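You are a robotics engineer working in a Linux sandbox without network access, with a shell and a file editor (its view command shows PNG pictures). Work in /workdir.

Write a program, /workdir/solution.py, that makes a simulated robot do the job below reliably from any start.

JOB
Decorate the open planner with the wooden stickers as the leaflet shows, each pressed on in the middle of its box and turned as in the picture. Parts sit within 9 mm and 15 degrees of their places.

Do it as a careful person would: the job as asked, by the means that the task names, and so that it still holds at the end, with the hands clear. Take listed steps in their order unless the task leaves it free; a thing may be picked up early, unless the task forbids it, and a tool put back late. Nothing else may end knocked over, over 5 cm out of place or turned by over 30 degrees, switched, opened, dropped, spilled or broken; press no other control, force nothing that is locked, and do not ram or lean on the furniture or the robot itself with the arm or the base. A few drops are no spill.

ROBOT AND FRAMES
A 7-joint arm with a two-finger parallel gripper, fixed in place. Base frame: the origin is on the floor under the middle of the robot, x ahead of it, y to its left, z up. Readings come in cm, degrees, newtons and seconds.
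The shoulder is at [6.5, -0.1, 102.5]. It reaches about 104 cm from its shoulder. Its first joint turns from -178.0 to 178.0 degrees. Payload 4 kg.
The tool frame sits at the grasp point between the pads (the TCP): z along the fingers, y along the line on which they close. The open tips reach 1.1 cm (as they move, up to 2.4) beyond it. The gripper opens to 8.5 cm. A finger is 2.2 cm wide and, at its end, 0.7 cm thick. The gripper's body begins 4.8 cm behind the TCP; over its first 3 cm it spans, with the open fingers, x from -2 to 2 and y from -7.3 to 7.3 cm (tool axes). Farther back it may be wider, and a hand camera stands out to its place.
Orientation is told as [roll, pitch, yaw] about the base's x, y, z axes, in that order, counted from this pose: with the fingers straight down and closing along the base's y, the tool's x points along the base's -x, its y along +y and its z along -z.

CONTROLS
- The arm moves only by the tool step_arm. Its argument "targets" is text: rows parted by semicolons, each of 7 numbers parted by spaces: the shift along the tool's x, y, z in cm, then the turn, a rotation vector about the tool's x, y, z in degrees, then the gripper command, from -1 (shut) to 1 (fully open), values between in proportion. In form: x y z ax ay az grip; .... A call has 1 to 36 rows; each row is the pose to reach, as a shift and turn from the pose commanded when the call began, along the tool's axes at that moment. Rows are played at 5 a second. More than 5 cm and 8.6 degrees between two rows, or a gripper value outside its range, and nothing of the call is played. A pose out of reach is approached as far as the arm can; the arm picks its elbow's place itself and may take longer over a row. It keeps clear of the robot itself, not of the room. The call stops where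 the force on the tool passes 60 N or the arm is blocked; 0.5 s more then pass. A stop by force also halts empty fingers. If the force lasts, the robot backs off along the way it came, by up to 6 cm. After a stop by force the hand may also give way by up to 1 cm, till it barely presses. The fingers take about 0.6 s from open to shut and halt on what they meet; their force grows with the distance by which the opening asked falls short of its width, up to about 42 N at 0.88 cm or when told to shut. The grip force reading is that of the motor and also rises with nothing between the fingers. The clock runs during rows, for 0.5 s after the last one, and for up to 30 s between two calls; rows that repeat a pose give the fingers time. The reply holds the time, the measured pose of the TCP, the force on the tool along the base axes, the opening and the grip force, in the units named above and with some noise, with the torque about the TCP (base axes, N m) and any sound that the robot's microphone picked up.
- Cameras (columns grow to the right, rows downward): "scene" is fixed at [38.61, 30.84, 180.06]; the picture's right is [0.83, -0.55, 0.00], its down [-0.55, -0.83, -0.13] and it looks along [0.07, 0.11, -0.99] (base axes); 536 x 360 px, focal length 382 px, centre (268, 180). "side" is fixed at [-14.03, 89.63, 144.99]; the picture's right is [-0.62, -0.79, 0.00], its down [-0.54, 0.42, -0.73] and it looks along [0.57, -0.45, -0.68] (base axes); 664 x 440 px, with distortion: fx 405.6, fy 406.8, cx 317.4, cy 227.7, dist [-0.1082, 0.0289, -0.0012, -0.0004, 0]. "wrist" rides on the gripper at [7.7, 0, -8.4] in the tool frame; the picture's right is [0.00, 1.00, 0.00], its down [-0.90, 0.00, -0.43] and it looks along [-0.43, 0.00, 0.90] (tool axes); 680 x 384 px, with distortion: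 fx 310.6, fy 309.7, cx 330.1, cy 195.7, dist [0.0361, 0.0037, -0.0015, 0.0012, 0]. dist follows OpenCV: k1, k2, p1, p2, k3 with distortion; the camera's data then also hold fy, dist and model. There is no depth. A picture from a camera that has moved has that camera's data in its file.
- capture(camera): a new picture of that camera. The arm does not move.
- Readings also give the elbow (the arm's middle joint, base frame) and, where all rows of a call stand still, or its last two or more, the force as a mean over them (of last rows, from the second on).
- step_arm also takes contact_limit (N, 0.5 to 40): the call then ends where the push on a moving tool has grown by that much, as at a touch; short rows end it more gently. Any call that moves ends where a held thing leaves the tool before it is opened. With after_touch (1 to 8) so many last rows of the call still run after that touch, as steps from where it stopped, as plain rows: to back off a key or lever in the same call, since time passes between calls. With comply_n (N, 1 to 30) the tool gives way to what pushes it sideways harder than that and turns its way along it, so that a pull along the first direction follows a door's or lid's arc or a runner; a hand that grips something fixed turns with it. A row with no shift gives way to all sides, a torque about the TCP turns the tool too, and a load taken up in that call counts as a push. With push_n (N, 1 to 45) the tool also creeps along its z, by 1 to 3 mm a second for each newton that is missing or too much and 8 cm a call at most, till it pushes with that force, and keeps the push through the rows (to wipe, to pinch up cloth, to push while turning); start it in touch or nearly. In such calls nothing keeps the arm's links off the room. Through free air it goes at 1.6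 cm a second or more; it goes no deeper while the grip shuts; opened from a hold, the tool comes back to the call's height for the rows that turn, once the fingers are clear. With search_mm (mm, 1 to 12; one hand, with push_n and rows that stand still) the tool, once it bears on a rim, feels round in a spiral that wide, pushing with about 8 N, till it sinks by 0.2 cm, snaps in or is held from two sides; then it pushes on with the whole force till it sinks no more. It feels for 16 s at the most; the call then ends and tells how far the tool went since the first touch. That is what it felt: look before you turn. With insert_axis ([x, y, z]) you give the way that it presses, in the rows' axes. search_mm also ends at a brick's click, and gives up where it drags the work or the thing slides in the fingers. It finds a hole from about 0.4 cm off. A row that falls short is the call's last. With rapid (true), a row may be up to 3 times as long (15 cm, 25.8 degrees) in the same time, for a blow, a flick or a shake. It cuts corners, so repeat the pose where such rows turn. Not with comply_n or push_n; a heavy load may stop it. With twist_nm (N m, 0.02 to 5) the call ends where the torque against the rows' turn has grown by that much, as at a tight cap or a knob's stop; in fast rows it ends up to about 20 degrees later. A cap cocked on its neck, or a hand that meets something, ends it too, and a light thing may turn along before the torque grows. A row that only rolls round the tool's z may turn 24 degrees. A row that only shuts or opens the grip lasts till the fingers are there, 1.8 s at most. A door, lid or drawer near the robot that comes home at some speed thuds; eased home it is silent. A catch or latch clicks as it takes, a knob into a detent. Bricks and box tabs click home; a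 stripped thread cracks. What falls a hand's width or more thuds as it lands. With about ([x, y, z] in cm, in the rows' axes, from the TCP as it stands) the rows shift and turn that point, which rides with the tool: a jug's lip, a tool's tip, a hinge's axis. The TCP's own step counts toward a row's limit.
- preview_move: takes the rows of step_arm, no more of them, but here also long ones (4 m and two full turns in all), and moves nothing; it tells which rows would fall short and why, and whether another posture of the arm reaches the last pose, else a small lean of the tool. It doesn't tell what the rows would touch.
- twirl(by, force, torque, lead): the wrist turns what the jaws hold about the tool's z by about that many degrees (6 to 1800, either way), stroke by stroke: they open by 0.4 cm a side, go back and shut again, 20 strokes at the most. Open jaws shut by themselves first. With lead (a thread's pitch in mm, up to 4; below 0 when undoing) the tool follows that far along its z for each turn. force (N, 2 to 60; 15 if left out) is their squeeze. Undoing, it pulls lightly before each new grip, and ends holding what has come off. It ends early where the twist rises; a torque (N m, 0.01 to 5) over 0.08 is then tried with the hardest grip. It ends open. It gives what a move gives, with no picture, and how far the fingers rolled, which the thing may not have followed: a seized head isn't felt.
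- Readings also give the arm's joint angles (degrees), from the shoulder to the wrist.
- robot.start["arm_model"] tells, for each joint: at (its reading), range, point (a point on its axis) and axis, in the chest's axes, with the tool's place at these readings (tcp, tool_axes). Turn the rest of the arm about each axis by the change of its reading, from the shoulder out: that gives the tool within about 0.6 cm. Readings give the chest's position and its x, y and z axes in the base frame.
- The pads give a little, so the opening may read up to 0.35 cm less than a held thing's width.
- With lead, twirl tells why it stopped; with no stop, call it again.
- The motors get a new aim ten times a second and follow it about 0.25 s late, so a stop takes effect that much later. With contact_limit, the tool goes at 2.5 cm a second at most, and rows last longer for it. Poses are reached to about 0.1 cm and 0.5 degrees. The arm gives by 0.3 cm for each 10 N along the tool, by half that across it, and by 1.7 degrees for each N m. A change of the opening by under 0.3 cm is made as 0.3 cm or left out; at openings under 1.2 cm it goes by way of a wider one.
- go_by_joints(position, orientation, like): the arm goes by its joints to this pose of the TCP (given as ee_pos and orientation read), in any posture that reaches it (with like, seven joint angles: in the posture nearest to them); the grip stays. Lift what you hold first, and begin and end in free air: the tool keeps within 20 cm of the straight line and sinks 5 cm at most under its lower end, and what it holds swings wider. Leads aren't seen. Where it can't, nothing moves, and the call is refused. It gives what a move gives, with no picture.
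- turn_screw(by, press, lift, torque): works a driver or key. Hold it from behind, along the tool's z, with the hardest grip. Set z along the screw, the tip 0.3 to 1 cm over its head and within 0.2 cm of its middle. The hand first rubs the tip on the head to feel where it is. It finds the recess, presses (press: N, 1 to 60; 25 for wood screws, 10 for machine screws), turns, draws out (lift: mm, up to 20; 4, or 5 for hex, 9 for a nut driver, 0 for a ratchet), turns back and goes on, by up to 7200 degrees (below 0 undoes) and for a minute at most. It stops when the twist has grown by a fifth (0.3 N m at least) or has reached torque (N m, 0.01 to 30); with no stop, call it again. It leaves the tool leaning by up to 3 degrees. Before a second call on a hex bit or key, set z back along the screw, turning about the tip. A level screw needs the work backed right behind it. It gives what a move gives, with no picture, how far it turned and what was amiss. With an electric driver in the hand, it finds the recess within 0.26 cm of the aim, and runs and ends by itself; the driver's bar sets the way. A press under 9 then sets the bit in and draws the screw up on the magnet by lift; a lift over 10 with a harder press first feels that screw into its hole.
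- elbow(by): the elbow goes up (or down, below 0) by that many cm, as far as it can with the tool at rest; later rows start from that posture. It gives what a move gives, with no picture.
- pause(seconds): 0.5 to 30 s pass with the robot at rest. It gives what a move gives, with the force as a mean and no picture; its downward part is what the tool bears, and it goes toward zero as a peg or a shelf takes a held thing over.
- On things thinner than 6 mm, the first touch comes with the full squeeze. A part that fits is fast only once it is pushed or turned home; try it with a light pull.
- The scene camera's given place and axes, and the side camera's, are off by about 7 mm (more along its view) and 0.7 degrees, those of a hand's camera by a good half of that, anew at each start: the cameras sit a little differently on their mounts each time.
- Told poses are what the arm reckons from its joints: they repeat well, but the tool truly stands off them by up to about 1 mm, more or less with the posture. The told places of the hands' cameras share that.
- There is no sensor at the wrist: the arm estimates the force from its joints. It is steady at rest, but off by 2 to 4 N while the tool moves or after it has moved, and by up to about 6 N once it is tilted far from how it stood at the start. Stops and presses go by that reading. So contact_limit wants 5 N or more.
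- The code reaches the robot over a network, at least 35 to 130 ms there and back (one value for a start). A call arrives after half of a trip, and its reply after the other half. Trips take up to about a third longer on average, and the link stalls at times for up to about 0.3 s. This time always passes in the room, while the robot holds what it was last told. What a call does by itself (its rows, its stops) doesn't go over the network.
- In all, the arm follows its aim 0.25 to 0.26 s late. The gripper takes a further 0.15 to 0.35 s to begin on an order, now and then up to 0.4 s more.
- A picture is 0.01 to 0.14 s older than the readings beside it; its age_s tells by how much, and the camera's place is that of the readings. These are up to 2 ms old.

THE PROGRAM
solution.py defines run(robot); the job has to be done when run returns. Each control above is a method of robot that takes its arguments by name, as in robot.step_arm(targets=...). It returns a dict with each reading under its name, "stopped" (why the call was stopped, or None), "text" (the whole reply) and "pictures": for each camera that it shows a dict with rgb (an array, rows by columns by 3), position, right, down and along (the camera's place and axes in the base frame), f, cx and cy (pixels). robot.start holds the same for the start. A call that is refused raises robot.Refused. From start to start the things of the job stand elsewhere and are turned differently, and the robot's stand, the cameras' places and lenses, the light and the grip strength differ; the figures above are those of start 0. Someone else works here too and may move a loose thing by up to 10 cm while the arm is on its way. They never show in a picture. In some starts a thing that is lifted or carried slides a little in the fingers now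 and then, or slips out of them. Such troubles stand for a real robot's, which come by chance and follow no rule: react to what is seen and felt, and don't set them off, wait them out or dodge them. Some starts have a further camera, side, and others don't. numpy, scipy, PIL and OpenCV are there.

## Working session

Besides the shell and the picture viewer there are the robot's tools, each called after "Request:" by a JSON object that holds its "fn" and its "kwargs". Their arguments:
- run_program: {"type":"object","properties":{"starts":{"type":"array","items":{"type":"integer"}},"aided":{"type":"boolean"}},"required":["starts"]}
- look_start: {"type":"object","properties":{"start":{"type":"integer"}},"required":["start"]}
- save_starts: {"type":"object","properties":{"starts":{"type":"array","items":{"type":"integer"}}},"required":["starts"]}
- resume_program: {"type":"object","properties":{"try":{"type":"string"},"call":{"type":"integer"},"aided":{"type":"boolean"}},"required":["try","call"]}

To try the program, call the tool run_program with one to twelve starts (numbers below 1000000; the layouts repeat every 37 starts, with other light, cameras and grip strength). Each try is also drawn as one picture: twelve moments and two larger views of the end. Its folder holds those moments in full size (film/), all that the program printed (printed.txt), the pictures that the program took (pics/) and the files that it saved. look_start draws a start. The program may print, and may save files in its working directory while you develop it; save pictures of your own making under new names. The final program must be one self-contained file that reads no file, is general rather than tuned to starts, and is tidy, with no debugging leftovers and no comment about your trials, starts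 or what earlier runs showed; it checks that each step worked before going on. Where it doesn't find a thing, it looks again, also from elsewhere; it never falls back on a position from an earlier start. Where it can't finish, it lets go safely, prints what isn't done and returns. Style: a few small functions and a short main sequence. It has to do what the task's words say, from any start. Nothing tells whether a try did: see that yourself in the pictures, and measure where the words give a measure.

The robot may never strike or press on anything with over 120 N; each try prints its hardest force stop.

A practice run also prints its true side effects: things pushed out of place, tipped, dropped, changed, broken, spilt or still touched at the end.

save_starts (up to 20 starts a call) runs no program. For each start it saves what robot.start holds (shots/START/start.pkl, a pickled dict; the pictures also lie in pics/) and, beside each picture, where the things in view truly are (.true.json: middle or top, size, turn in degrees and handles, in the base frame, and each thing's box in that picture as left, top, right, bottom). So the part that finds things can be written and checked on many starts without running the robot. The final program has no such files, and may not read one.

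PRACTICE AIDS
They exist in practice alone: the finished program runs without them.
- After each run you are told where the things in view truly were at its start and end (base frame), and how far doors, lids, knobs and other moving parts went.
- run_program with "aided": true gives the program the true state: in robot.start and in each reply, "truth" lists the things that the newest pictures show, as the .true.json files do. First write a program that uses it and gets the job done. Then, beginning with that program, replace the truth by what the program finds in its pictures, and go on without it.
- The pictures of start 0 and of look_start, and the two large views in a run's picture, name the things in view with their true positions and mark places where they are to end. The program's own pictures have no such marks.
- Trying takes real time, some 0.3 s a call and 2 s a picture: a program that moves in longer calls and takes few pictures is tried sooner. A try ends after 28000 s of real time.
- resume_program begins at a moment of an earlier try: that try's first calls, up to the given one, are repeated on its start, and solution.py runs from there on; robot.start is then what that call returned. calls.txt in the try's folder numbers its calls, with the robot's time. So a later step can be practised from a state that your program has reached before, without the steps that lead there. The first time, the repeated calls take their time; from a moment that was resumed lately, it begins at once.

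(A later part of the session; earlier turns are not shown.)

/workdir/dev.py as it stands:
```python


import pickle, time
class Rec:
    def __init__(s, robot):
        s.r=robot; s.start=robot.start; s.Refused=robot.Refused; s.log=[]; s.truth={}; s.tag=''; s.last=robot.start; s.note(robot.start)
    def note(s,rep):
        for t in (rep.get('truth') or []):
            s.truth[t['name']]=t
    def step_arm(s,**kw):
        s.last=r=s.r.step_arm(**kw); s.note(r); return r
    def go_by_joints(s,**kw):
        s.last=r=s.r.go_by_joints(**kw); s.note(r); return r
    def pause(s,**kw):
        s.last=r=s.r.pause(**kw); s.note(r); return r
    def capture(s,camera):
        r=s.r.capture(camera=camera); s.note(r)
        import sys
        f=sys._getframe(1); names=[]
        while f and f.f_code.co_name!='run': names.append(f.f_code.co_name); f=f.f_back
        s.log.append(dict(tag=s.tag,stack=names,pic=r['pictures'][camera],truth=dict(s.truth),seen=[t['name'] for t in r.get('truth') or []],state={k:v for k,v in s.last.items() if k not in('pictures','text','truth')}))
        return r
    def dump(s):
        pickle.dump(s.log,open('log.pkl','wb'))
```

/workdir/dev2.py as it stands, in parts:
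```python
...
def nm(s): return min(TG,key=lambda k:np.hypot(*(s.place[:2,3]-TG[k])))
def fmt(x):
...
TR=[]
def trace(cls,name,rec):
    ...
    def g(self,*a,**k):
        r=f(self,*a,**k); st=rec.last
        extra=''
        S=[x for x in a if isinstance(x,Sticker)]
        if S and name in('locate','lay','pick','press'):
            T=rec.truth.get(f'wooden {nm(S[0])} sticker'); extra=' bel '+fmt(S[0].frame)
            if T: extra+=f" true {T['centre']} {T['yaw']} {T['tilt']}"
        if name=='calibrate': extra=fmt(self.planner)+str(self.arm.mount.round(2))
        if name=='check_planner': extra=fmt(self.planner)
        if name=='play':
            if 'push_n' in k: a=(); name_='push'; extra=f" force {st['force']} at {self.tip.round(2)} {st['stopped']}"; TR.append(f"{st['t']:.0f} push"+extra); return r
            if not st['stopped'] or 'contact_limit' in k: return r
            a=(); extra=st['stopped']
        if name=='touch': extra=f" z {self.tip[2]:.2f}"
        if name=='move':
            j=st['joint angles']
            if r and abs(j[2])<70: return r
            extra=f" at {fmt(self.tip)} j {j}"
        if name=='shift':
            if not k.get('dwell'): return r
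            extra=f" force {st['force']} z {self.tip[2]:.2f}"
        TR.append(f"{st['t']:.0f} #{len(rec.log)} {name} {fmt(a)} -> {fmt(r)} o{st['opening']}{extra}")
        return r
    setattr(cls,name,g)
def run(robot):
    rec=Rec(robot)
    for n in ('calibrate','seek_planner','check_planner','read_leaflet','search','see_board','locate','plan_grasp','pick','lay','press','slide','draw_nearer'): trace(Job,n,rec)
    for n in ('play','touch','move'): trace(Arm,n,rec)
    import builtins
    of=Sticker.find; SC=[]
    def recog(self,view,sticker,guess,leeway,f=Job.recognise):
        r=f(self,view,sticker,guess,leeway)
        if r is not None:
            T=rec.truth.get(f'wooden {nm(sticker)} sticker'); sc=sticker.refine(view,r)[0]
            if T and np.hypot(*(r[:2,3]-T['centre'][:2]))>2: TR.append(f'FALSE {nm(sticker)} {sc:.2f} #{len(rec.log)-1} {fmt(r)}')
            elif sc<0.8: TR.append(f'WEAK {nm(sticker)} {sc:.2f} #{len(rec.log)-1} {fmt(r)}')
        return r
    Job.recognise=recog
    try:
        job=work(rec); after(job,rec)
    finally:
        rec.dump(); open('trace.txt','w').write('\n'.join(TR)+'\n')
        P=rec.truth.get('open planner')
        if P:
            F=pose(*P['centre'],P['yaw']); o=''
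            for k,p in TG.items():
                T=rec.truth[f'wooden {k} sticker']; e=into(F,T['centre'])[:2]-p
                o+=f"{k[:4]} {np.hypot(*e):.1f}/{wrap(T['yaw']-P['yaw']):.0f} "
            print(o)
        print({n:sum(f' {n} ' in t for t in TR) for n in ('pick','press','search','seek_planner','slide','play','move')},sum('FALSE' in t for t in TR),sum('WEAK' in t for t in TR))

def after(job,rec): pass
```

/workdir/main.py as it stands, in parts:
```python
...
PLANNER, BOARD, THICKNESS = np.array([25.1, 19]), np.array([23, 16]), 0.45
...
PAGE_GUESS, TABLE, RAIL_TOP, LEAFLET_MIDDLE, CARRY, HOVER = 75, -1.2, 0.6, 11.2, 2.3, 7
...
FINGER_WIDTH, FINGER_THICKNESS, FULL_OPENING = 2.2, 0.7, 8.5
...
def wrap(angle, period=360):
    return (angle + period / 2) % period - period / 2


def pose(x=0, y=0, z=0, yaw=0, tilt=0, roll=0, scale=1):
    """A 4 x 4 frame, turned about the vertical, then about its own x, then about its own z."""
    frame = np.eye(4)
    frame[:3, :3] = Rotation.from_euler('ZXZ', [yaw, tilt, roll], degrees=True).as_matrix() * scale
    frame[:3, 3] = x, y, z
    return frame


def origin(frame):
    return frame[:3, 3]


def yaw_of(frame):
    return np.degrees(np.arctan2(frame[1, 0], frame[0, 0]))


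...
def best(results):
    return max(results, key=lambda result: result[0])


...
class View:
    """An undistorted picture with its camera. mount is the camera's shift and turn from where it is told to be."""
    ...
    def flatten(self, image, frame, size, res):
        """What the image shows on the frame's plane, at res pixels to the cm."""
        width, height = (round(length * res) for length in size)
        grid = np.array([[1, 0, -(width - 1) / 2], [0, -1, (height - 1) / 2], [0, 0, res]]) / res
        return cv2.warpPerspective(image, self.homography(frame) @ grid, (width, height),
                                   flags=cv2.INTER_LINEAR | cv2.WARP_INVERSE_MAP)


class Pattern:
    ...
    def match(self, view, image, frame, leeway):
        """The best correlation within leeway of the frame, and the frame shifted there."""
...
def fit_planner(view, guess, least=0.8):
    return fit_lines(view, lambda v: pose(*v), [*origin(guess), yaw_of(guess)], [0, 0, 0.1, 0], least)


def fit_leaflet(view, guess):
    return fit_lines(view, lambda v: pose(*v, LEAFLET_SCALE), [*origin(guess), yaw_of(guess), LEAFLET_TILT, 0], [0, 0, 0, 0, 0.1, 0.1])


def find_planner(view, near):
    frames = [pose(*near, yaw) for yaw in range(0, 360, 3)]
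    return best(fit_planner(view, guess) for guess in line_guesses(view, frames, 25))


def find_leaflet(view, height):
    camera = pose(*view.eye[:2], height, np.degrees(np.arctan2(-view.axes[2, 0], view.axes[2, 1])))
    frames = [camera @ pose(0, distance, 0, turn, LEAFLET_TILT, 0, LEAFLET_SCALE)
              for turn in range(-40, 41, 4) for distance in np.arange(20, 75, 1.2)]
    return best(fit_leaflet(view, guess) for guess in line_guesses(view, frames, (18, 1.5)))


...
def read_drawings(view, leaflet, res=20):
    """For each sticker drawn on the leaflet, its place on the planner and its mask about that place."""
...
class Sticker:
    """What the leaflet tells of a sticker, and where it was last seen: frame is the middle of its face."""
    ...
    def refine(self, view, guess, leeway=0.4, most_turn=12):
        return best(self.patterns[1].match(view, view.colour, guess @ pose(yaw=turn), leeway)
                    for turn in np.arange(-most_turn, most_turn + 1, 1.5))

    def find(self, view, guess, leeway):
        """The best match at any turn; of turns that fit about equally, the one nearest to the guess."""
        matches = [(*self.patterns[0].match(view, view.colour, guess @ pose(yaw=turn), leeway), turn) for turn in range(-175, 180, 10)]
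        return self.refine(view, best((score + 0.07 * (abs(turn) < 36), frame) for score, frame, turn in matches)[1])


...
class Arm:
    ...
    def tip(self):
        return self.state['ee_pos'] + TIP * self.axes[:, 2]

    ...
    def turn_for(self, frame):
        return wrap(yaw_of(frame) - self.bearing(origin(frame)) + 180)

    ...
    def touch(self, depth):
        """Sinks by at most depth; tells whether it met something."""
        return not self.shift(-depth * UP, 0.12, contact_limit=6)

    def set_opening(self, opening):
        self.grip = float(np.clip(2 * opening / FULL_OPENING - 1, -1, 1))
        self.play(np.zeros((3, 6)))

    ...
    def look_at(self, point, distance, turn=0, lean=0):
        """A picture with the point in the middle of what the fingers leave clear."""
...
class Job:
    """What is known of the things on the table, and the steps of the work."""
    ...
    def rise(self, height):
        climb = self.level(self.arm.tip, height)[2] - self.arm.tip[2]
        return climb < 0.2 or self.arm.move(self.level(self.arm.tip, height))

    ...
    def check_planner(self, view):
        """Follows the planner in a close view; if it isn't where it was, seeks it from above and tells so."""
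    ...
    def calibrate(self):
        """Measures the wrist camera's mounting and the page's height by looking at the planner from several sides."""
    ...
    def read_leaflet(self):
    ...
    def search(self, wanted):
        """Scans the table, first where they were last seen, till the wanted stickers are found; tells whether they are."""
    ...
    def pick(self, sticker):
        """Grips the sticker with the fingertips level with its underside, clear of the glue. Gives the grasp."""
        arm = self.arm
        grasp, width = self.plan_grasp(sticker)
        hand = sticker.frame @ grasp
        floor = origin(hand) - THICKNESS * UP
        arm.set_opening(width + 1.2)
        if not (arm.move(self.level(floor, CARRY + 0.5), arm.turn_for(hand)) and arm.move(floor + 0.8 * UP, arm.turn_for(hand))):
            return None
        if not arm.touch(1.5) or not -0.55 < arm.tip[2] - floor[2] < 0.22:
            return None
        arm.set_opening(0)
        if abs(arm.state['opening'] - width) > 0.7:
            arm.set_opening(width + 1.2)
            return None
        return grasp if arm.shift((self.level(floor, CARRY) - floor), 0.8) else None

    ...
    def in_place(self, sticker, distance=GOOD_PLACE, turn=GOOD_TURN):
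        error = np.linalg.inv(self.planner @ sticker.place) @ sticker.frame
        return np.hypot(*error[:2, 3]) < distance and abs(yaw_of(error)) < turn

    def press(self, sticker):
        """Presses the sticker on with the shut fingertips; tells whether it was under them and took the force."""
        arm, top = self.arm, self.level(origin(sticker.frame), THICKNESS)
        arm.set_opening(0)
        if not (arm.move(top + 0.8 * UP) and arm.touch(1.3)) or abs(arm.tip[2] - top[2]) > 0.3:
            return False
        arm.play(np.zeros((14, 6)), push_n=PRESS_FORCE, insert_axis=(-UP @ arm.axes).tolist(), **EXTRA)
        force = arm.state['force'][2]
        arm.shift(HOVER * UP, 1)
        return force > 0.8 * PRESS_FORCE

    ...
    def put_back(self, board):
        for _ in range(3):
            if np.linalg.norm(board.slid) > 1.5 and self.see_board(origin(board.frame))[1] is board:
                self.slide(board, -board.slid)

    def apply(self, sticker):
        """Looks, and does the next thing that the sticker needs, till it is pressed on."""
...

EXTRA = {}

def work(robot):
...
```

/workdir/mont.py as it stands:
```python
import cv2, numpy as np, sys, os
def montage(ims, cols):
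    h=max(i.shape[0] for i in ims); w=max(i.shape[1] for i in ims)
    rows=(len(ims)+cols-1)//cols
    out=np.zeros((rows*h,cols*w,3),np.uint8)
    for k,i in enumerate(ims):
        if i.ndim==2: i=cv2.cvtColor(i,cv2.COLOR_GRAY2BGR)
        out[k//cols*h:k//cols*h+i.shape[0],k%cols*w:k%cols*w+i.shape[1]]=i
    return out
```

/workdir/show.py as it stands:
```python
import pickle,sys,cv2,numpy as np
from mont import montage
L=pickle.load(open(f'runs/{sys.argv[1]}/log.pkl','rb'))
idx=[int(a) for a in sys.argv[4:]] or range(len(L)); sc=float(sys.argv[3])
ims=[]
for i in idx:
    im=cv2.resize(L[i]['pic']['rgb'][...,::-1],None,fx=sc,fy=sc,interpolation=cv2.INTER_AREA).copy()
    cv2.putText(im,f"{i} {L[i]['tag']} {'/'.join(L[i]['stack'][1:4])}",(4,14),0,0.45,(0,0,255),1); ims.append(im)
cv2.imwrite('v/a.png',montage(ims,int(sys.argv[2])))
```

```bash
cd /workdir && ls runs && cat runs/014_start26/trace.txt | cut -c1-210 | head -150; nproc
```

```text
003_start30
004_start30
005_start30
006_start18
006_start30
007_start1
007_start18
007_start2
007_start3
007_start30
007_start36
008_start1
009_start1
010_start1
010_start26
011_start1
011_start26
012_start1
012_start24
013_start24
014_start26
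6 #1 seek_planner (46 ((12 0) (0 0) (8 25) (8 -25) (24 0))) -> None o8.51
24 #4 move ([30.1, 29.4, 91.3] 0 42) -> False o8.51 at [30.8, 30.3, 91.4] j [26.2, 4.3, -25.5, 144.9, -17.0, -7.2, 17.0]
24 #5 calibrate () -> None o8.51<38.5 39.6 75.23 167>[ 0.03 -0.1   0.28  0.13  0.12 -0.07]
33 #7 read_leaflet () -> None o8.51
40 #9 see_board ([58.4, 18.2, 75.2]) -> (view B<54.2 13.9 74.83 -44>) o8.51
66 #11 see_board ([13.5, 54.9, 75.2]) -> (view B<11.4 57.3 74.83 -41>) o8.51
66 #11 search ((leaf fir t orang llama wrap  lilac mint  robin amber holly star)) -> True o8.51
93 #13 locate (leaf) -> view o8.51 bel <45.8 16.0 76.19 -37> true [45.8, 16.0, 76.0] -36.0 0
93 #13 plan_grasp (leaf) -> (<-0.1 -0.0 0.00 110> 1.99) o8.51
103 #13 touch (1.50) -> True o3.23 z 75.82
106 #13 pick (leaf) -> <-0.1 -0.0 0.00 110> o1.86 bel <45.8 16.0 76.19 -37> true [45.7, 16.3, 77.7] -51.0 1
113 #14 check_planner (view) -> True o1.86<38.4 39.6 75.23 167>
116 #14 touch (1.20) -> True o1.86 z 75.30
119 #14 lay (leaf <-0.1 -0.0 0.00 110>) -> None o2.85 bel <31.1 48.0 75.30 167> true [31.2, 47.9, 75.4] 165.0 0
122 #16 locate (leaf) -> view o2.85 bel <31.2 47.9 75.65 164> true [31.2, 47.9, 75.4] 165.0 0
122 #16 check_planner (view) -> True o2.85<38.5 39.6 75.23 167>
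129 #16 touch (1.30) -> True o0.0 z 75.71
133 push force [-0.9, -2.1, 35.0] at [31.2  47.96 75.67] None
135 #16 press (leaf) -> True o0.0 bel <31.2 47.9 75.65 164> true [31.1, 47.6, 75.4] 165.0 0
140 #18 locate (fir t) -> view o0.0 bel <14.4 49.4 76.34 -37> true [14.5, 49.3, 76.0] -37.0 0
140 #18 plan_grasp (fir t) -> (<0.3 -0.2 0.00 70> 2.29) o0.0
151 #18 touch (1.50) -> True o3.5 z 75.78
154 #18 pick (fir t) -> <0.3 -0.2 0.00 70> o2.32 bel <14.4 49.4 76.34 -37> true [14.5, 49.3, 77.5] -37.0 0
159 #19 check_planner (view) -> True o2.32<38.4 39.6 75.23 167>
162 #19 touch (1.20) -> True o2.32 z 75.31
165 #19 lay (fir t <0.3 -0.2 0.00 70>) -> None o3.27 bel <36.0 46.7 75.31 167> true [36.0, 46.6, 75.4] 166.0 0
168 #21 locate (fir t) -> view o3.27 bel <36.0 46.6 75.60 166> true [36.0, 46.6, 75.4] 166.0 0
168 #21 check_planner (view) -> True o3.27<38.4 39.6 75.23 167>
175 #21 touch (1.30) -> True o0.0 z 75.73
178 push force [-7.5, -12.0, 34.6] at [36.02 46.6  75.68] None
181 #21 press (fir t) -> True o0.0 bel <36.0 46.6 75.60 166> true [36.0, 46.6, 75.4] 166.0 0
185 #23 locate (orang) -> view o0.0 bel <8.5 65.5 76.33 -46> true [8.6, 65.4, 76.0] -46.0 0
185 #23 plan_grasp (orang) -> (<0.0 0.0 0.00 90> 2.45) o0.0
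196 #23 touch (1.50) -> True o3.72 z 75.76
199 #23 pick (orang) -> <0.0 0.0 0.00 90> o2.47 bel <8.5 65.5 76.33 -46> true [8.5, 65.5, 77.5] -46.0 0
204 #24 check_planner (view) -> True o2.47<38.5 39.7 75.23 167>
208 #24 touch (1.20) -> True o2.47 z 75.29
210 #24 lay (orang <0.0 0.0 0.00 90>) -> None o3.5 bel <43.7 44.3 75.29 167> true [43.6, 44.2, 75.4] 167.0 0
214 #26 locate (orang) -> view o3.5 bel <43.7 44.2 75.60 167> true [43.6, 44.2, 75.4] 167.0 0
214 #26 check_planner (view) -> True o3.5<38.5 39.7 75.23 167>
221 #26 touch (1.30) -> True o0.0 z 75.72
224 push force [-2.0, -3.3, 35.2] at [43.65 44.31 75.66] None
226 #26 press (orang) -> True o0.0 bel <43.7 44.2 75.60 167> true [43.6, 44.2, 75.4] 167.0 0
231 #28 locate (llama) -> view o0.0 bel <19.8 55.7 76.23 -44> true [19.9, 55.6, 76.0] -44.0 0
231 #28 plan_grasp (llama) -> (<0.1 0.0 0.00 -75> 2.22) o0.0
239 #28 touch (1.50) -> True o3.38 z 75.81
242 #28 pick (llama) -> <0.1 0.0 0.00 -75> o2.28 bel <19.8 55.7 76.23 -44> true [19.8, 55.6, 77.7] -44.0 0
246 #29 check_planner (view) -> True o2.28<38.5 39.7 75.23 167>
250 #29 touch (1.20) -> True o2.28 z 75.31
252 #29 lay (llama <0.1 0.0 0.00 -75>) -> None o3.31 bel <48.4 43.1 75.31 167> true [48.4, 43.1, 75.4] 168.0 0
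256 #31 locate (llama) -> view o3.31 bel <48.4 43.2 75.73 168> true [48.4, 43.1, 75.4] 168.0 0
256 #31 check_planner (view) -> True o3.31<38.5 39.7 75.23 167>
264 #31 touch (1.30) -> True o0.0 z 75.74
267 push force [-10.0, -10.8, 35.1] at [48.42 43.23 75.67] None
269 #31 press (llama) -> True o0.0 bel <48.4 43.2 75.73 168> true [48.5, 43.2, 75.4] 168.0 0
274 #33 locate (wrap ) -> view o0.0 bel <51.1 11.0 76.28 -52> true [51.1, 10.9, 76.0] -52.0 0
274 #33 plan_grasp (wrap ) -> (<-0.0 -0.0 0.00 115> 3.07) o0.0
281 #33 touch (1.50) -> True o4.26 z 75.70
284 #33 pick (wrap ) -> <-0.0 -0.0 0.00 115> o3.08 bel <51.1 11.0 76.28 -52> true [51.0, 11.0, 77.6] -52.0 0
291 #34 check_planner (view) -> True o3.08<38.5 39.6 75.23 167>
295 #34 touch (1.20) -> True o3.08 z 75.25
298 #34 lay (wrap  <-0.0 -0.0 0.00 115>) -> None o4.03 bel <30.4 44.1 75.25 167> true [30.4, 44.1, 75.4] 166.0 0
302 #36 locate (wrap ) -> view o4.03 bel <30.4 44.2 75.61 165> true [30.4, 44.1, 75.4] 166.0 0
302 #36 check_planner (view) -> True o4.03<38.5 39.6 75.23 167>
309 #36 touch (1.30) -> True o0.0 z 75.73
313 push force [-0.7, -3.2, 34.8] at [30.37 44.19 75.67] None
315 #36 press (wrap ) -> True o0.0 bel <30.4 44.2 75.61 165> true [30.3, 43.8, 75.4] 166.0 0
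320 #38 locate (lilac) -> view o0.0 bel <56.6 5.8 76.33 -39> true [56.6, 5.7, 76.0] -40.0 0
320 #38 plan_grasp (lilac) -> (<-0.1 -0.0 0.00 100> 2.66) o0.0
333 #38 touch (1.50) -> True o3.88 z 75.76
335 #38 pick (lilac) -> <-0.1 -0.0 0.00 100> o2.74 bel <56.6 5.8 76.33 -39> true [56.5, 5.8, 77.5] -39.0 0
342 #39 check_planner (view) -> True o2.74<38.5 39.7 75.23 167>
346 #39 touch (1.20) -> True o2.74 z 75.26
349 #39 lay (lilac <-0.1 -0.0 0.00 100>) -> None o3.76 bel <47.3 38.1 75.26 167> true [47.3, 38.1, 75.4] 167.0 0
352 #41 locate (lilac) -> view o3.76 bel <47.3 38.1 75.62 167> true [47.3, 38.1, 75.4] 167.0 0
352 #41 check_planner (view) -> True o3.76<38.6 39.7 75.23 167>
359 #41 touch (1.30) -> True o0.0 z 75.73
362 push force [-9.2, -10.4, 35.3] at [47.28 38.22 75.67] None
364 #41 press (lilac) -> True o0.0 bel <47.3 38.1 75.62 167> true [47.3, 38.1, 75.4] 167.0 0
370 #43 locate (mint ) -> view o0.0 bel <8.5 54.3 76.23 -51> true [8.5, 54.2, 76.0] -50.0 0
370 #43 plan_grasp (mint ) -> (<0.2 0.1 0.00 -65> 2.46) o0.0
379 #43 touch (1.50) -> True o3.69 z 75.77
382 #43 pick (mint ) -> <0.2 0.1 0.00 -65> o2.51 bel <8.5 54.3 76.23 -51> true [8.5, 54.2, 77.7] -50.0 0
386 #44 check_planner (view) -> True o2.51<38.6 39.7 75.23 167>
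390 #44 touch (1.20) -> True o2.51 z 75.29
393 #44 lay (mint  <0.2 0.1 0.00 -65>) -> None o3.53 bel <42.6 39.3 75.29 167> true [42.6, 39.3, 75.4] 167.0 0
397 #46 locate (mint ) -> view o3.53 bel <42.6 39.4 75.55 167> true [42.6, 39.3, 75.4] 167.0 0
397 #46 check_planner (view) -> True o3.53<38.5 39.7 75.23 167>
404 #46 touch (1.30) -> True o0.0 z 75.72
408 push force [-2.2, -3.4, 34.7] at [42.65 39.45 75.67] None
410 #46 press (mint ) -> True o0.0 bel <42.6 39.4 75.55 167> true [42.6, 39.3, 75.4] 167.0 0
416 #48 locate (robin) -> view o0.0 bel <2.8 59.4 76.27 -36> true [2.8, 59.3, 76.0] -34.0 0
416 #48 plan_grasp (robin) -> (<0.2 -0.1 0.00 60> 2.87) o0.0
431 #48 touch (1.50) -> True o4.03 z 75.73
433 #48 pick (robin) -> <0.2 -0.1 0.00 60> o2.89 bel <2.8 59.4 76.27 -36> true [2.8, 59.3, 77.6] -34.0 0
439 #49 check_planner (view) -> True o2.89<38.5 39.7 75.23 167>
443 #49 touch (1.20) -> True o2.89 z 75.27
446 #49 lay (robin <0.2 -0.1 0.00 60>) -> None o3.84 bel <34.6 39.1 75.27 167> true [34.6, 39.0, 75.4] 168.0 0
449 #51 locate (robin) -> view o3.84 bel <34.5 39.1 75.56 167> true [34.6, 39.0, 75.4] 168.0 0
449 #51 check_planner (view) -> True o3.84<38.5 39.7 75.23 167>
456 #51 touch (1.30) -> True o0.0 z 75.72
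460 push force [-6.5, -9.5, 34.8] at [34.57 39.12 75.65] None
462 #51 press (robin) -> True o0.0 bel <34.5 39.1 75.56 167> true [34.6, 39.0, 75.4] 168.0 0
467 #53 locate (amber) -> view o0.0 bel <56.8 17.1 76.29 -33> true [56.8, 17.0, 76.0] -33.0 0
467 #53 plan_grasp (amber) -> (<0.0 0.0 0.00 105> 2.75) o0.0
477 #53 touch (1.50) -> True o3.99 z 75.74
480 #53 pick (amber) -> <0.0 0.0 0.00 105> o2.7 bel <56.8 17.1 76.29 -33> true [56.8, 17.0, 77.6] -35.0 0
487 #54 check_planner (view) -> True o2.7<38.6 39.7 75.23 167>
490 #54 touch (1.20) -> True o2.7 z 75.26
493 #54 lay (amber <0.0 0.0 0.00 105>) -> None o3.69 bel <41.4 34.6 75.26 167> true [41.3, 34.5, 75.4] 167.0 0
496 #56 locate (amber) -> view o3.69 bel <41.3 34.5 75.66 166> true [41.3, 34.5, 75.4] 167.0 0
496 #56 check_planner (view) -> True o3.69<38.5 39.7 75.23 167>
503 #56 touch (1.30) -> True o0.0 z 75.75
506 push force [-1.9, -2.7, 35.0] at [41.39 34.58 75.68] None
508 #56 press (amber) -> True o0.0 bel <41.3 34.5 75.66 166> true [41.3, 34.5, 75.4] 167.0 0
513 #58 locate (holly) -> view o0.0 bel <13.9 60.5 76.19 -32> true [13.9, 60.4, 76.0] -31.0 0
513 #58 plan_grasp (holly) -> (<-0.3 0.2 0.00 60> 2.49) o0.0
522 #58 touch (1.50) -> True o3.69 z 75.79
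525 #58 pick (holly) -> <-0.3 0.2 0.00 60> o2.55 bel <13.9 60.5 76.19 -32> true [14.0, 60.5, 77.7] -23.0 0
531 #59 check_planner (view) -> True o2.55<38.5 39.7 75.23 167>
534 #59 touch (1.20) -> True o2.55 z 75.29
537 #59 lay (holly <-0.3 0.2 0.00 60>) -> None o3.61 bel <33.5 35.6 75.29 167> true [33.4, 35.5, 75.4] 167.0 0
541 #61 locate (holly) -> view o3.61 bel <33.5 35.6 75.69 167> true [33.4, 35.5, 75.4] 167.0 0
541 #61 check_planner (view) -> True o3.61<38.6 39.7 75.23 167>
547 #61 touch (1.30) -> True o0.0 z 75.73
550 push force [-6.4, -10.1, 35.0] at [33.51 35.5  75.66] None
553 #61 press (holly) -> True o0.0 bel <33.5 35.6 75.69 167> true [33.4, 35.5, 75.4] 167.0 0
558 #63 locate (star) -> view o0.0 bel <51.5 22.3 76.16 -49> true [51.6, 22.2, 76.0] -49.0 0
558 #63 plan_grasp (star) -> (<0.1 0.0 0.00 -70> 2.67) o0.0
567 #63 touch (1.50) -> True o3.88 z 75.74
570 #63 pick (star) -> <0.1 0.0 0.00 -70> o2.74 bel <51.5 22.3 76.16 -49> true [51.5, 22.3, 77.7] -48.0 0
573 #63 play () -> False o0.0stopped in row 12: the held thing left the tool; the commanded pose is now the measured one
573 #63 move ([28.5, 36.3, 77.5] -141.28) -> False o0.0 at [42.6, 27.8, 77.6] j [40.7, 38.4, 5.5, 103.0, -5.7, 38.6, -28.8]
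574 #63 lay (star <0.1 0.0 0.00 -70>) -> None o0.0 bel <42.6 27.9 77.60 -107> true [42.8, 26.5, 74.2] -100.0 0
577 #65 locate (star) -> view o0.0 bel <42.5 26.5 74.42 115> true [42.8, 26.5, 74.2] -100.0 0
577 #65 plan_grasp (star) -> (<-0.1 0.0 0.00 70> 2.67) o0.0
584 #65 touch (1.50) -> True o3.88 z 74.19
584 #65 pick (star) -> None o3.88 bel <42.5 26.5 74.42 115> true [42.8, 26.5, 74.2] -100.0 0
588 #67 locate (star) -> view o3.88 bel <42.5 26.5 74.45 116> true [42.8, 26.5, 74.2] -100.0 0
588 #67 plan_grasp (star) -> (<-0.1 0.0 0.00 70> 2.67) o3.88
595 #67 touch (1.50) -> True o3.88 z 74.18
598 #67 pick (star) -> <-0.1 0.0 0.00 70> o2.74 bel <42.5 26.5 74.45 116> true [42.7, 26.5, 77.7] -101.0 1
600 #68 check_planner (view) -> True o2.74<38.5 39.7 75.23 167>
607 #68 touch (1.20) -> True o2.74 z 75.42
610 #68 lay (star <-0.1 0.0 0.00 70>) -> None o3.76 bel <28.6 36.3 75.42 167> true [28.7, 36.5, 75.4] 95.0 0
613 #70 locate (star) -> view o3.76 bel <28.8 36.7 75.43 23> true [28.7, 36.5, 75.4] 95.0 0
613 #70 check_planner (view) -> True o3.76<38.5 39.8 75.23 167>
613 #70 plan_grasp (star) -> (<-0.0 -0.0 0.00 180> 2.65) o3.76
624 #70 touch (1.50) -> True o3.76 z 75.18
627 #70 pick (star) -> <-0.0 -0.0 0.00 180> o2.7 bel <28.8 36.7 75.43 23> true [28.7, 36.5, 77.9] 95.0 0
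2
```

```bash
cd /workdir && cat > t_star.py <<'E'
import pickle,cv2,numpy as np,sys
from main import *
L=pickle.load(open('runs/014_start26/log.pkl','rb'))
mount=np.array([0.03,-0.1,0.28,0.13,0.12,-0.07])
V=lambda i: View(L[i]['pic'],mount)
v=V(6)
sh,fr=find_leaflet(V(5),86.4); sh,leaf=fit_leaflet(v,fr); print(sh)
S=[Sticker(v,leaf,*d) for d in read_drawings(v,leaf)]
star=min(S,key=lambda s:np.hypot(*(s.place[:2,3]-(8.95,5.55))))
ims=[v.flatten(v.rgb,leaf@star.place,(4,4),60)]
for i in (61,62,63,64,66,67,68,69):
    T=L[i]['truth']['wooden star sticker']; w=V(i)
    f=pose(*T['centre'][:2],T['centre'][2]+0.22,T['yaw'])
    ims.append(w.flatten(w.rgb,f,(4,4),60))
    print(i,L[i]['stack'][1:3],[round(star.refine(w,f@pose(yaw=k*72),0.6)[0],3) for k in range(5)])
cv2.imwrite('v/a.png',np.vstack([np.hstack(ims[:4]),np.hstack(ims[4:8])])[...,::-1].clip(0,255))
E
python t_star.py
```

```text
1.0
61 ['locate', 'g'] [0.98, 0.988, 0.978, 0.978, 0.979]
62 ['locate', 'g'] [0.938, 0.933, 0.943, 0.944, 0.942]
63 ['locate', 'g'] [0.972, 0.972, 0.974, 0.968, 0.977]
64 ['locate', 'g'] [0.954, 0.959, 0.958, 0.961, 0.966]
66 ['locate', 'g'] [0.95, 0.941, 0.956, 0.946, 0.949]
67 ['lay', 'g'] [0.855, 0.854, 0.857, 0.866, 0.858]
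68 ['locate', 'g'] [0.97, 0.974, 0.985, 0.976, 0.971]
69 ['locate', 'g'] [0.975, 0.969, 0.964, 0.979, 0.975][ WARN:0@5.056] global loadsave.cpp:1063 imwrite_ Unsupported depth image for selected encoder is fallbacked to CV_8U.
```

View /workdir/v/a.png

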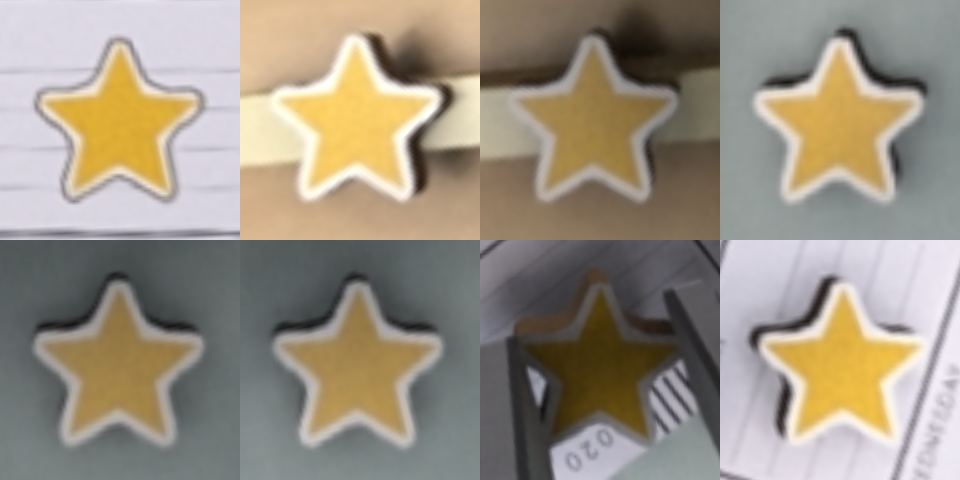

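```bash
cd /workdir && cp main.py main_v1.py && python - <<'E'
s=open('main.py').read()
def rep(a,b):
    global s
    assert s.count(a)==1,(s.count(a),a)
    s=s.replace(a,b)
rep('''        matches = [(*self.patterns[0].match(view, view.colour, guess @ pose(yaw=turn), leeway), turn) for turn in range(-175, 180, 10)]
        return self.refine(view, best((score + 0.07 * (abs(turn) < 36), frame) for score, frame, turn in matches)[1])
''','''        matches = [self.patterns[0].match(view, view.colour, guess @ pose(yaw=turn), leeway) for turn in range(-30, 330, 10)]
        near, anyhow = (self.refine(view, best(some)[1]) for some in (matches[:7], matches))
        return near if near[0] > anyhow[0] - 0.04 else anyhow
''')
rep("arm.tip[2] - floor[2] < 0.22","arm.tip[2] - floor[2] < 0.32")
rep(", **EXTRA)",", comply_n=3)")
s=s[:s.index('EXTRA = {}')].rstrip()+'''

    def inspect(self):
        """Checks from above that each pressed sticker lies in its box; one that has left it is no longer taken as pressed."""
        self.rise(HOVER)
        self.arm.set_opening(FULL_OPENING)
        for _ in range(2):
            view = self.arm.look_at(origin(self.planner), 27, wrap(self.arm.turn_for(self.planner) + 90, 180))
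            if self.check_planner(view):
                break
        for sticker in self.stickers:
            if sticker.pressed:
                score, sticker.frame = sticker.find(view, self.planner @ sticker.place @ pose(z=THICKNESS), 1.5)
                sticker.pressed = score > 0.6 and self.in_place(sticker, 0.8, 14)

    def withdraw(self):
        """Sets down whatever is held and lifts the open hand clear."""
        arm = self.arm
        if arm.grip == -1 and arm.state['opening'] > 0.5:
            arm.touch(CARRY - TABLE + 0.5)
            arm.set_opening(arm.state['opening'] + 1)
        self.rise(2 * HOVER)
        arm.set_opening(FULL_OPENING)


def run(robot):
    job = Job(robot)
    try:
        job.calibrate()
        job.read_leaflet()
        job.search(job.stickers)
        for _ in range(3):
            for sticker in job.stickers:
                if not sticker.pressed:
                    job.apply(sticker)
            for board in job.boards:
                job.put_back(board)
            job.inspect()
            if all(sticker.pressed for sticker in job.stickers):
                break
    except (Trouble, robot.Refused) as reason:
        print('The job is not done:', reason)
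    job.withdraw()
    for sticker in job.stickers:
        if not sticker.pressed:
            print(f'Not done: {sticker} is not pressed on in its place.')
'''
open('main.py','w').write(s)

s=open('dev2.py').read()
rep("def run(robot):\n    rec=Rec(robot)","real_run=run\ndef run(robot):\n    rec=Rec(robot); JOB=[]; oi=Job.__init__\n    def init(self,r): oi(self,r); JOB.append(self)\n    Job.__init__=init")
rep("job=work(rec); after(job,rec)","real_run(rec); after(JOB[0],rec)")
rep("'slide','draw_nearer'):","'slide','draw_nearer','inspect'):")
rep("        if name=='check_planner':","        if name=='inspect': extra=' '.join(f'{nm(s)[:4]}:{s.pressed}'+fmt(np.linalg.inv(self.planner@s.place)@s.frame) for s in self.stickers if s.frame is not None)\n        if name=='check_planner':")
rep("print({n:sum(","print(rec.last['t'],sum('left the tool' in t for t in TR),'slips',{n[:5]:sum(")
open('dev2.py','w').write(s)
E
cat main.py dev.py dev2.py > solution.py; python -c "import solution"
```

```text
(no output)
```

Request:
{"fn": "run_program", "kwargs": {"starts": [0,10,36,5], "aided": true}}

```text
start 0: the program ran to its end; ended at 637 s after 336 calls; force stops 0; side effects: none; picture: runs/015_start0/film.png
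truly, at the start (base frame, cm): open planner middle [45.2, 50.0, 75.2], turned -95.0 degrees; wooden robin sticker middle [13.3, 70.6, 76.0], turned -40.0 degrees; wooden mint flower sticker middle [18.4, 65.0, 76.0], turned -56.0 degrees; wooden fir tree sticker middle [23.8, 59.6, 76.0], turned -43.0 degrees; wooden orange flower sticker middle [19.6, 76.2, 76.0], turned -52.0 degrees; wooden holly sticker middle [24.5, 70.5, 76.0], turned -37.0 degrees; wooden llama sticker middle [29.8, 65.3, 76.0], turned -50.0 degrees; wooden leaf sticker middle [56.8, 26.2, 76.0], turned -33.0 degrees; wooden wrap presents sticker middle [62.6, 21.4, 76.0], turned -49.0 degrees; wooden lilac flower sticker middle [68.4, 16.6, 76.0], turned -36.0 degrees; wooden star sticker middle [62.2, 32.7, 76.0], turned -45.0 degrees; wooden amber flower sticker middle [67.9, 27.9, 76.0], turned -30.0 degrees; long sticker board middle [21.6, 67.8, 74.9], turned -47.0 degrees
truly, at the end (base frame, cm): open planner middle [45.2, 49.9, 75.2], turned -94.0 degrees; wooden robin sticker middle [46.4, 46.0, 75.4], turned -93.0 degrees; wooden mint flower sticker middle [45.1, 53.9, 75.4], turned -95.0 degrees; wooden fir tree sticker middle [38.8, 46.5, 75.4], turned -94.0 degrees; wooden orange flower sticker middle [39.9, 54.0, 75.4], turned -95.0 degrees; wooden holly sticker middle [49.9, 45.5, 75.4], turned -94.0 degrees; wooden llama sticker middle [40.0, 58.7, 75.4], turned -94.0 degrees; wooden leaf sticker middle [37.8, 41.2, 75.4], turned -96.0 degrees; wooden wrap presents sticker middle [42.0, 41.1, 75.4], turned -95.0 degrees; wooden lilac flower sticker middle [45.4, 58.9, 75.4], turned -94.0 degrees; wooden star sticker middle [50.0, 40.3, 75.4], turned -95.0 degrees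; wooden amber flower sticker middle [49.9, 53.5, 75.4], turned -94.0 degrees; sticker leaflet middle [65.3, 72.4, 87.3], turned -53.0 degrees; long sticker board middle [21.0, 68.4, 74.9], turned -45.0 degrees; short sticker board middle [65.1, 24.7, 74.9], turned -40.0 degrees
ambe 0.1/0 lila 0.1/0 mint 0.2/-1 llam 0.6/0 oran 0.3/-1 holl 0.2/0 star 0.3/-1 robi 0.1/1 wrap 0.1/-1 fir  0.2/0 leaf 0.3/-2 
637.4 0 slips {'pick': 11, 'press': 11, 'searc': 1, 'seek_': 1, 'slide': 2, 'play': 0, 'move': 0} 0 0

start 10: the program ran to its end; ended at 678 s after 343 calls; force stops 0; side effects: none; picture: runs/015_start10/film.png
truly, at the start (base frame, cm): open planner middle [50.4, 43.1, 75.2], turned 71.0 degrees; wooden robin sticker middle [18.2, 71.7, 76.0], turned -62.0 degrees; wooden mint flower sticker middle [20.9, 64.5, 76.0], turned -78.0 degrees; wooden fir tree sticker middle [23.7, 57.5, 76.0], turned -65.0 degrees; wooden orange flower sticker middle [26.2, 74.5, 76.0], turned -74.0 degrees; wooden holly sticker middle [28.5, 67.3, 76.0], turned -59.0 degrees; wooden llama sticker middle [31.5, 60.4, 76.0], turned -72.0 degrees; wooden leaf sticker middle [60.6, 23.0, 76.0], turned -37.0 degrees; wooden wrap presents sticker middle [66.0, 17.8, 76.0], turned -53.0 degrees; wooden lilac flower sticker middle [71.4, 12.5, 76.0], turned -40.0 degrees; wooden star sticker middle [66.6, 29.1, 76.0], turned -49.0 degrees; wooden amber flower sticker middle [71.8, 23.8, 76.0], turned -34.0 degrees
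truly, at the end (base frame, cm): open planner middle [50.3, 43.0, 75.2], turned 72.0 degrees; wooden robin sticker middle [50.0, 47.2, 75.4], turned 72.0 degrees; wooden mint flower sticker middle [48.9, 38.7, 75.4], turned 71.0 degrees; wooden fir tree sticker middle [57.3, 44.6, 75.4], turned 71.0 degrees; wooden orange flower sticker middle [54.0, 37.4, 75.4], turned 72.0 degrees; wooden holly sticker middle [46.6, 48.3, 75.4], turned 72.0 degrees; wooden llama sticker middle [52.6, 32.6, 75.4], turned 69.0 degrees; wooden leaf sticker middle [59.1, 49.6, 75.4], turned 72.0 degrees; wooden wrap presents sticker middle [55.6, 50.7, 75.4], turned 69.0 degrees; wooden lilac flower sticker middle [48.1, 34.3, 75.4], turned 73.0 degrees; wooden star sticker middle [47.7, 52.9, 75.4], turned 72.0 degrees; wooden amber flower sticker middle [44.7, 40.3, 75.4], turned 72.0 degrees; sticker leaflet middle [67.8, 68.8, 87.3], turned -37.0 degrees; short sticker board middle [69.0, 20.9, 74.9], turned -44.0 degrees; long sticker board middle [24.7, 66.5, 74.9], turned -67.0 degrees
ambe 0.4/0 lila 0.1/1 mint 0.7/-1 llam 0.3/-3 oran 0.4/0 holl 0.1/0 star 0.3/0 robi 0.1/0 wrap 0.1/-3 fir  0.3/-1 leaf 0.2/0 
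678.0 0 slips {'pick': 11, 'press': 11, 'searc': 1, 'seek_': 1, 'slide': 2, 'play': 0, 'move': 0} 0 2

start 36: the program ran to its end; ended at 628 s after 336 calls; force stops 0; side effects: none; picture: runs/015_start36/film.png
truly, at the start (base frame, cm): open planner middle [47.0, 51.9, 75.2], turned -31.0 degrees; wooden robin sticker middle [13.4, 70.0, 76.0], turned -34.0 degrees; wooden mint flower sticker middle [19.1, 65.0, 76.0], turned -50.0 degrees; wooden fir tree sticker middle [25.0, 60.2, 76.0], turned -37.0 degrees; wooden orange flower sticker middle [19.0, 76.3, 76.0], turned -46.0 degrees; wooden holly sticker middle [24.5, 71.1, 76.0], turned -31.0 degrees; wooden llama sticker middle [30.4, 66.5, 76.0], turned -44.0 degrees; wooden leaf sticker middle [57.2, 26.2, 76.0], turned -45.0 degrees; wooden wrap presents sticker middle [61.8, 20.4, 76.0], turned -61.0 degrees; wooden lilac flower sticker middle [66.5, 14.4, 76.0], turned -48.0 degrees; wooden star sticker middle [63.9, 31.5, 76.0], turned -57.0 degrees; wooden amber flower sticker middle [68.4, 25.6, 76.0], turned -42.0 degrees; long sticker board middle [21.9, 68.1, 74.9], turned -41.0 degrees
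truly, at the end (base frame, cm): open planner middle [47.0, 51.8, 75.2], turned -31.0 degrees; wooden robin sticker middle [51.0, 51.2, 75.4], turned -31.0 degrees; wooden mint flower sticker middle [43.1, 53.1, 75.4], turned -32.0 degrees; wooden fir tree sticker middle [46.7, 43.8, 75.4], turned -30.0 degrees; wooden orange flower sticker middle [40.7, 48.9, 75.4], turned -33.0 degrees; wooden holly sticker middle [52.7, 54.1, 75.4], turned -31.0 degrees; wooden llama sticker middle [36.4, 51.6, 75.4], turned -29.0 degrees; wooden leaf sticker middle [51.1, 41.4, 75.4], turned -32.0 degrees; wooden wrap presents sticker middle [53.1, 44.8, 75.4], turned -33.0 degrees; wooden lilac flower sticker middle [38.8, 55.4, 75.4], turned -31.0 degrees; wooden star sticker middle [57.4, 51.8, 75.4], turned -31.0 degrees; wooden amber flower sticker middle [45.6, 56.9, 75.4], turned -31.0 degrees; sticker leaflet middle [65.4, 71.0, 87.3], turned -50.0 degrees; long sticker board middle [22.2, 68.1, 74.9], turned -41.0 degrees; short sticker board middle [65.2, 23.1, 74.9], turned -52.0 degrees
ambe 0.7/0 lila 0.6/0 mint 0.4/-1 llam 0.0/2 oran 0.2/-2 holl 0.4/0 star 0.2/0 robi 0.1/0 wrap 0.3/-2 fir  0.7/1 leaf 0.3/-1 
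627.5 0 slips {'pick': 11, 'press': 11, 'searc': 1, 'seek_': 1, 'slide': 2, 'play': 0, 'move': 0} 0 1

start 5: the program ran to its end; ended at 18 s after 11 calls; force stops 0; side effects: none; picture: runs/015_start5/film.png
truly, at the start (base frame, cm): open planner middle [39.4, 40.7, 75.2], turned 40.0 degrees; wooden robin sticker middle [9.9, 59.4, 76.0], turned -42.0 degrees; wooden mint flower sticker middle [14.8, 53.7, 76.0], turned -58.0 degrees; wooden fir tree sticker middle [20.0, 48.2, 76.0], turned -45.0 degrees; wooden orange flower sticker middle [16.3, 64.9, 76.0], turned -54.0 degrees; wooden holly sticker middle [21.0, 59.0, 76.0], turned -39.0 degrees; wooden llama sticker middle [26.3, 53.6, 76.0], turned -52.0 degrees; wooden leaf sticker middle [53.8, 15.5, 76.0], turned -38.0 degrees; wooden wrap presents sticker middle [59.1, 10.2, 76.0], turned -54.0 degrees; wooden lilac flower sticker middle [64.5, 4.9, 76.0], turned -41.0 degrees; wooden star sticker middle [59.8, 21.6, 76.0], turned -50.0 degrees; wooden amber flower sticker middle [65.0, 16.2, 76.0], turned -35.0 degrees; long sticker board middle [18.0, 56.4, 74.9], turned -49.0 degrees
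truly, at the end (base frame, cm): open planner middle [39.4, 40.7, 75.2], turned 40.0 degrees; wooden robin sticker middle [9.9, 59.4, 76.0], turned -42.0 degrees; wooden mint flower sticker middle [14.8, 53.7, 76.0], turned -58.0 degrees; wooden fir tree sticker middle [20.0, 48.2, 76.0], turned -45.0 degrees; wooden orange flower sticker middle [16.3, 64.9, 76.0], turned -54.0 degrees; wooden holly sticker middle [21.0, 59.0, 76.0], turned -39.0 degrees; wooden llama sticker middle [26.3, 53.6, 76.0], turned -52.0 degrees; wooden leaf sticker middle [53.8, 15.5, 76.0], turned -38.0 degrees; wooden wrap presents sticker middle [59.1, 10.2, 76.0], turned -54.0 degrees; wooden lilac flower sticker middle [64.5, 4.9, 76.0], turned -41.0 degrees; wooden star sticker middle [59.8, 21.6, 76.0], turned -50.0 degrees; wooden amber flower sticker middle [65.0, 16.2, 76.0], turned -35.0 degrees; sticker leaflet middle [58.5, 60.5, 87.3], turned -43.0 degrees
The job is not done: the planner was not found
ambe 40.3/-75 lila 43.4/-81 mint 27.1/-98 llam 25.0/-92 oran 39.0/-94 holl 21.6/-79 star 33.8/-90 robi 34.9/-82 wrap 36.1/-94 fir  28.2/-85 leaf 26.2/-78 
17.8 0 slips {'pick': 0, 'press': 0, 'searc': 0, 'seek_': 0, 'slide': 0, 'play': 0, 'move': 0} 0 0
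```

```bash
cd /workdir && grep -hE "locate|push|press|inspect" runs/015_start36/trace.txt | cut -c1-170 | awk '/push/{print prev; print; getline; print} {prev=($0 ~ /locate/)?$0:prev}' ; grep inspect runs/015_start36/trace.txt; python show.py 015_start5 3 0.6
```

```text
123 #16 locate (leaf) -> view o3.0 bel <51.3 41.5 75.69 -33> true [51.3, 41.6, 75.4] -33.0 0
133 push force [-2.5, -1.8, 34.4] at [51.39 41.5  75.69] None
135 #16 press (leaf) -> True o0.0 bel <51.3 41.5 75.69 -33> true [51.1, 41.4, 75.4] -33.0 0
168 #21 locate (fir t) -> view o3.4 bel <47.2 44.4 75.72 -30> true [47.1, 44.4, 75.4] -31.0 0
178 push force [-2.6, -4.0, 34.8] at [47.26 44.39 75.68] None
180 #21 press (fir t) -> True o0.0 bel <47.2 44.4 75.72 -30> true [46.7, 43.9, 75.4] -31.0 0
241 #30 locate (orang) -> view o3.48 bel <40.8 49.0 75.58 -33> true [40.7, 49.0, 75.4] -33.0 0
252 push force [-1.4, -2.5, 35.0] at [40.77 49.01 75.67] None
254 #30 press (orang) -> True o0.0 bel <40.8 49.0 75.58 -33> true [40.7, 49.0, 75.4] -33.0 0
282 #35 locate (llama) -> view o3.31 bel <36.5 51.8 75.60 -30> true [36.4, 51.8, 75.4] -30.0 0
293 push force [-0.9, -5.0, 36.1] at [36.57 51.79 75.68] None
295 #35 press (llama) -> True o0.0 bel <36.5 51.8 75.60 -30> true [36.3, 51.6, 75.4] -29.0 0
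324 #40 locate (wrap ) -> view o4.15 bel <53.3 45.0 75.57 -27> true [53.2, 45.0, 75.4] -32.0 0
334 push force [-2.5, -3.9, 34.8] at [53.36 45.   75.67] None
336 #40 press (wrap ) -> True o0.0 bel <53.3 45.0 75.57 -27> true [53.0, 44.8, 75.4] -32.0 0
367 #45 locate (lilac) -> view o3.55 bel <39.0 55.9 75.60 -31> true [39.0, 55.9, 75.4] -30.0 0
378 push force [-1.1, -4.5, 34.9] at [39.03 55.96 75.66] None
380 #45 press (lilac) -> True o0.0 bel <39.0 55.9 75.60 -31> true [38.7, 55.4, 75.4] -30.0 0
409 #50 locate (mint ) -> view o3.48 bel <43.2 53.4 75.63 -32> true [43.2, 53.4, 75.4] -32.0 0
420 push force [-3.6, -2.9, 34.4] at [43.27 53.43 75.68] None
422 #50 press (mint ) -> True o0.0 bel <43.2 53.4 75.63 -32> true [43.0, 53.1, 75.4] -32.0 0
453 #55 locate (robin) -> view o3.96 bel <51.0 51.2 75.55 -29> true [50.9, 51.3, 75.4] -30.0 0
464 push force [-1.0, -3.2, 34.9] at [50.9  51.35 75.67] None
466 #55 press (robin) -> True o0.0 bel <51.0 51.2 75.55 -29> true [50.9, 51.2, 75.4] -30.0 0
496 #60 locate (amber) -> view o3.67 bel <46.0 57.5 75.63 -31> true [45.9, 57.5, 75.4] -31.0 0
507 push force [-1.5, -2.0, 34.6] at [46.01 57.47 75.68] None
509 #60 press (amber) -> True o0.0 bel <46.0 57.5 75.63 -31> true [45.6, 56.9, 75.4] -31.0 0
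539 #65 locate (holly) -> view o3.48 bel <53.0 54.3 75.63 -31> true [52.9, 54.3, 75.4] -31.0 0
550 push force [-2.1, -4.2, 35.4] at [53.01 54.44 75.66] None
552 #65 press (holly) -> True o0.0 bel <53.0 54.3 75.63 -31> true [52.7, 54.1, 75.4] -31.0 0
581 #70 locate (star) -> view o3.67 bel <57.6 51.9 75.62 -31> true [57.5, 51.9, 75.4] -31.0 0
592 push force [0.5, -0.9, 35.0] at [57.62 51.94 75.68] None
594 #70 press (star) -> True o0.0 bel <57.6 51.9 75.62 -31> true [57.4, 51.8, 75.4] -31.0 0
625 #73 inspect () -> None o8.52leaf:True<-0.0 -0.3 0.45 -3> fir :True<-0.1 -0.6 0.45 2> oran:True<0.1 -0.1 0.45 -3> llam:True<-0.0 0.0 0.45 2> wrap:True<-0.1 -0.3 0.45 -4> lila:True<0.0 -0.6 0.45 2> mint:True<0.0 -0.3 0.45 -1> robi:True<-0.0 0.0 0.45 0> ambe:True<0.1 -0.7 0.45 0> holl:True<-0.2 -0.2 0.45 0> star:True<-0.0 -0.1 0.45 0>
```

View /workdir/v/a.png

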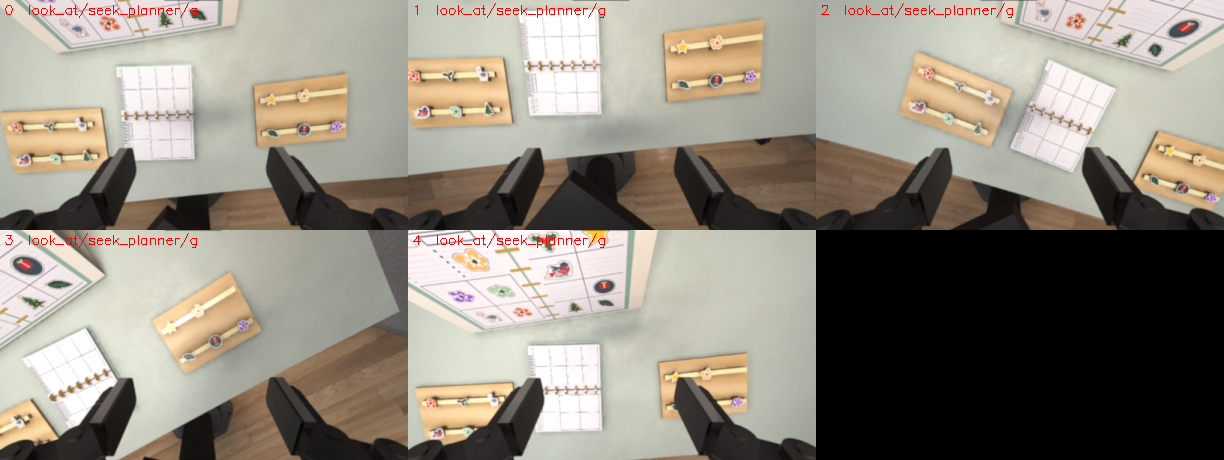

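```bash
cd /workdir && grep -n push_n runs/015_start36/calls.txt | head -4 | cut -c1-200; sed -n 80,92p runs/015_start36/calls.txt | cut -c1-160
cat > t_pl.py <<'E'
import pickle,cv2,numpy as np,sys
from main import *
L=pickle.load(open('runs/015_start5/log.pkl','rb'))
ims=[]
for i in range(5):
    v=View(L[i]['pic'],np.zeros(6)); T=L[i]['truth']['open planner']; F=pose(*T['centre'],T['yaw'])
    sh,fr=find_planner(v,np.array([*T['centre'][:2],75]))
    s2,f2=fit_planner(v,F)
    print(i,round(sh,2),origin(fr).round(1),round(yaw_of(fr)),'from truth',round(s2,2),origin(f2).round(1),round(yaw_of(f2)), v.flatten(v.rgb,F,(20,15),5).mean((0,1)))
    if i<2: ims.append(np.hstack([v.flatten(v.rgb,F,(27,21),20),np.dstack([v.flatten(v.ink,F,(27,21),20)*2000]*3)]))
cv2.imwrite('v/a.png',np.vstack(ims)[...,::-1].clip(0,255).astype(np.uint8))
E
python t_pl.py
```

```text
80 191.0 s step_arm
81 193.1 s step_arm
82 193.1 s capture
83 194.6 s step_arm
84 194.7 s capture
85 196.7 s step_arm
86 199.7 s step_arm
87 200.7 s step_arm
88 203.5 s step_arm
89 205.2 s step_arm
90 207.4 s step_arm
91 208.9 s step_arm
92 210.1 s step_arm
0 0.58 [39.4 40.8 75.2] 40 from truth 0.58 [39.4 40.8 75.2] 40 [233.98717 226.09251 225.85081]
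1 0.67 [39.5 40.8 75.1] 41 from truth 0.67 [39.5 40.8 75.1] 41 [247.94197 243.87837 243.07268]
2 0.59 [39.5 40.9 75. ] 40 from truth 0.6 [39.5 40.9 75. ] 41 [235.94884 226.71777 225.01022]
3 0.19 [47.5 35.5 75. ] -51 from truth 0.17 [39.4 40.6 75.3] 41 [214.8217  210.68684 207.91518]
4 0.55 [39.5 40.7 75.2] 41 from truth 0.48 [39.5 40.8 75.1] 41 [239.69698 235.3413  234.76976]
```

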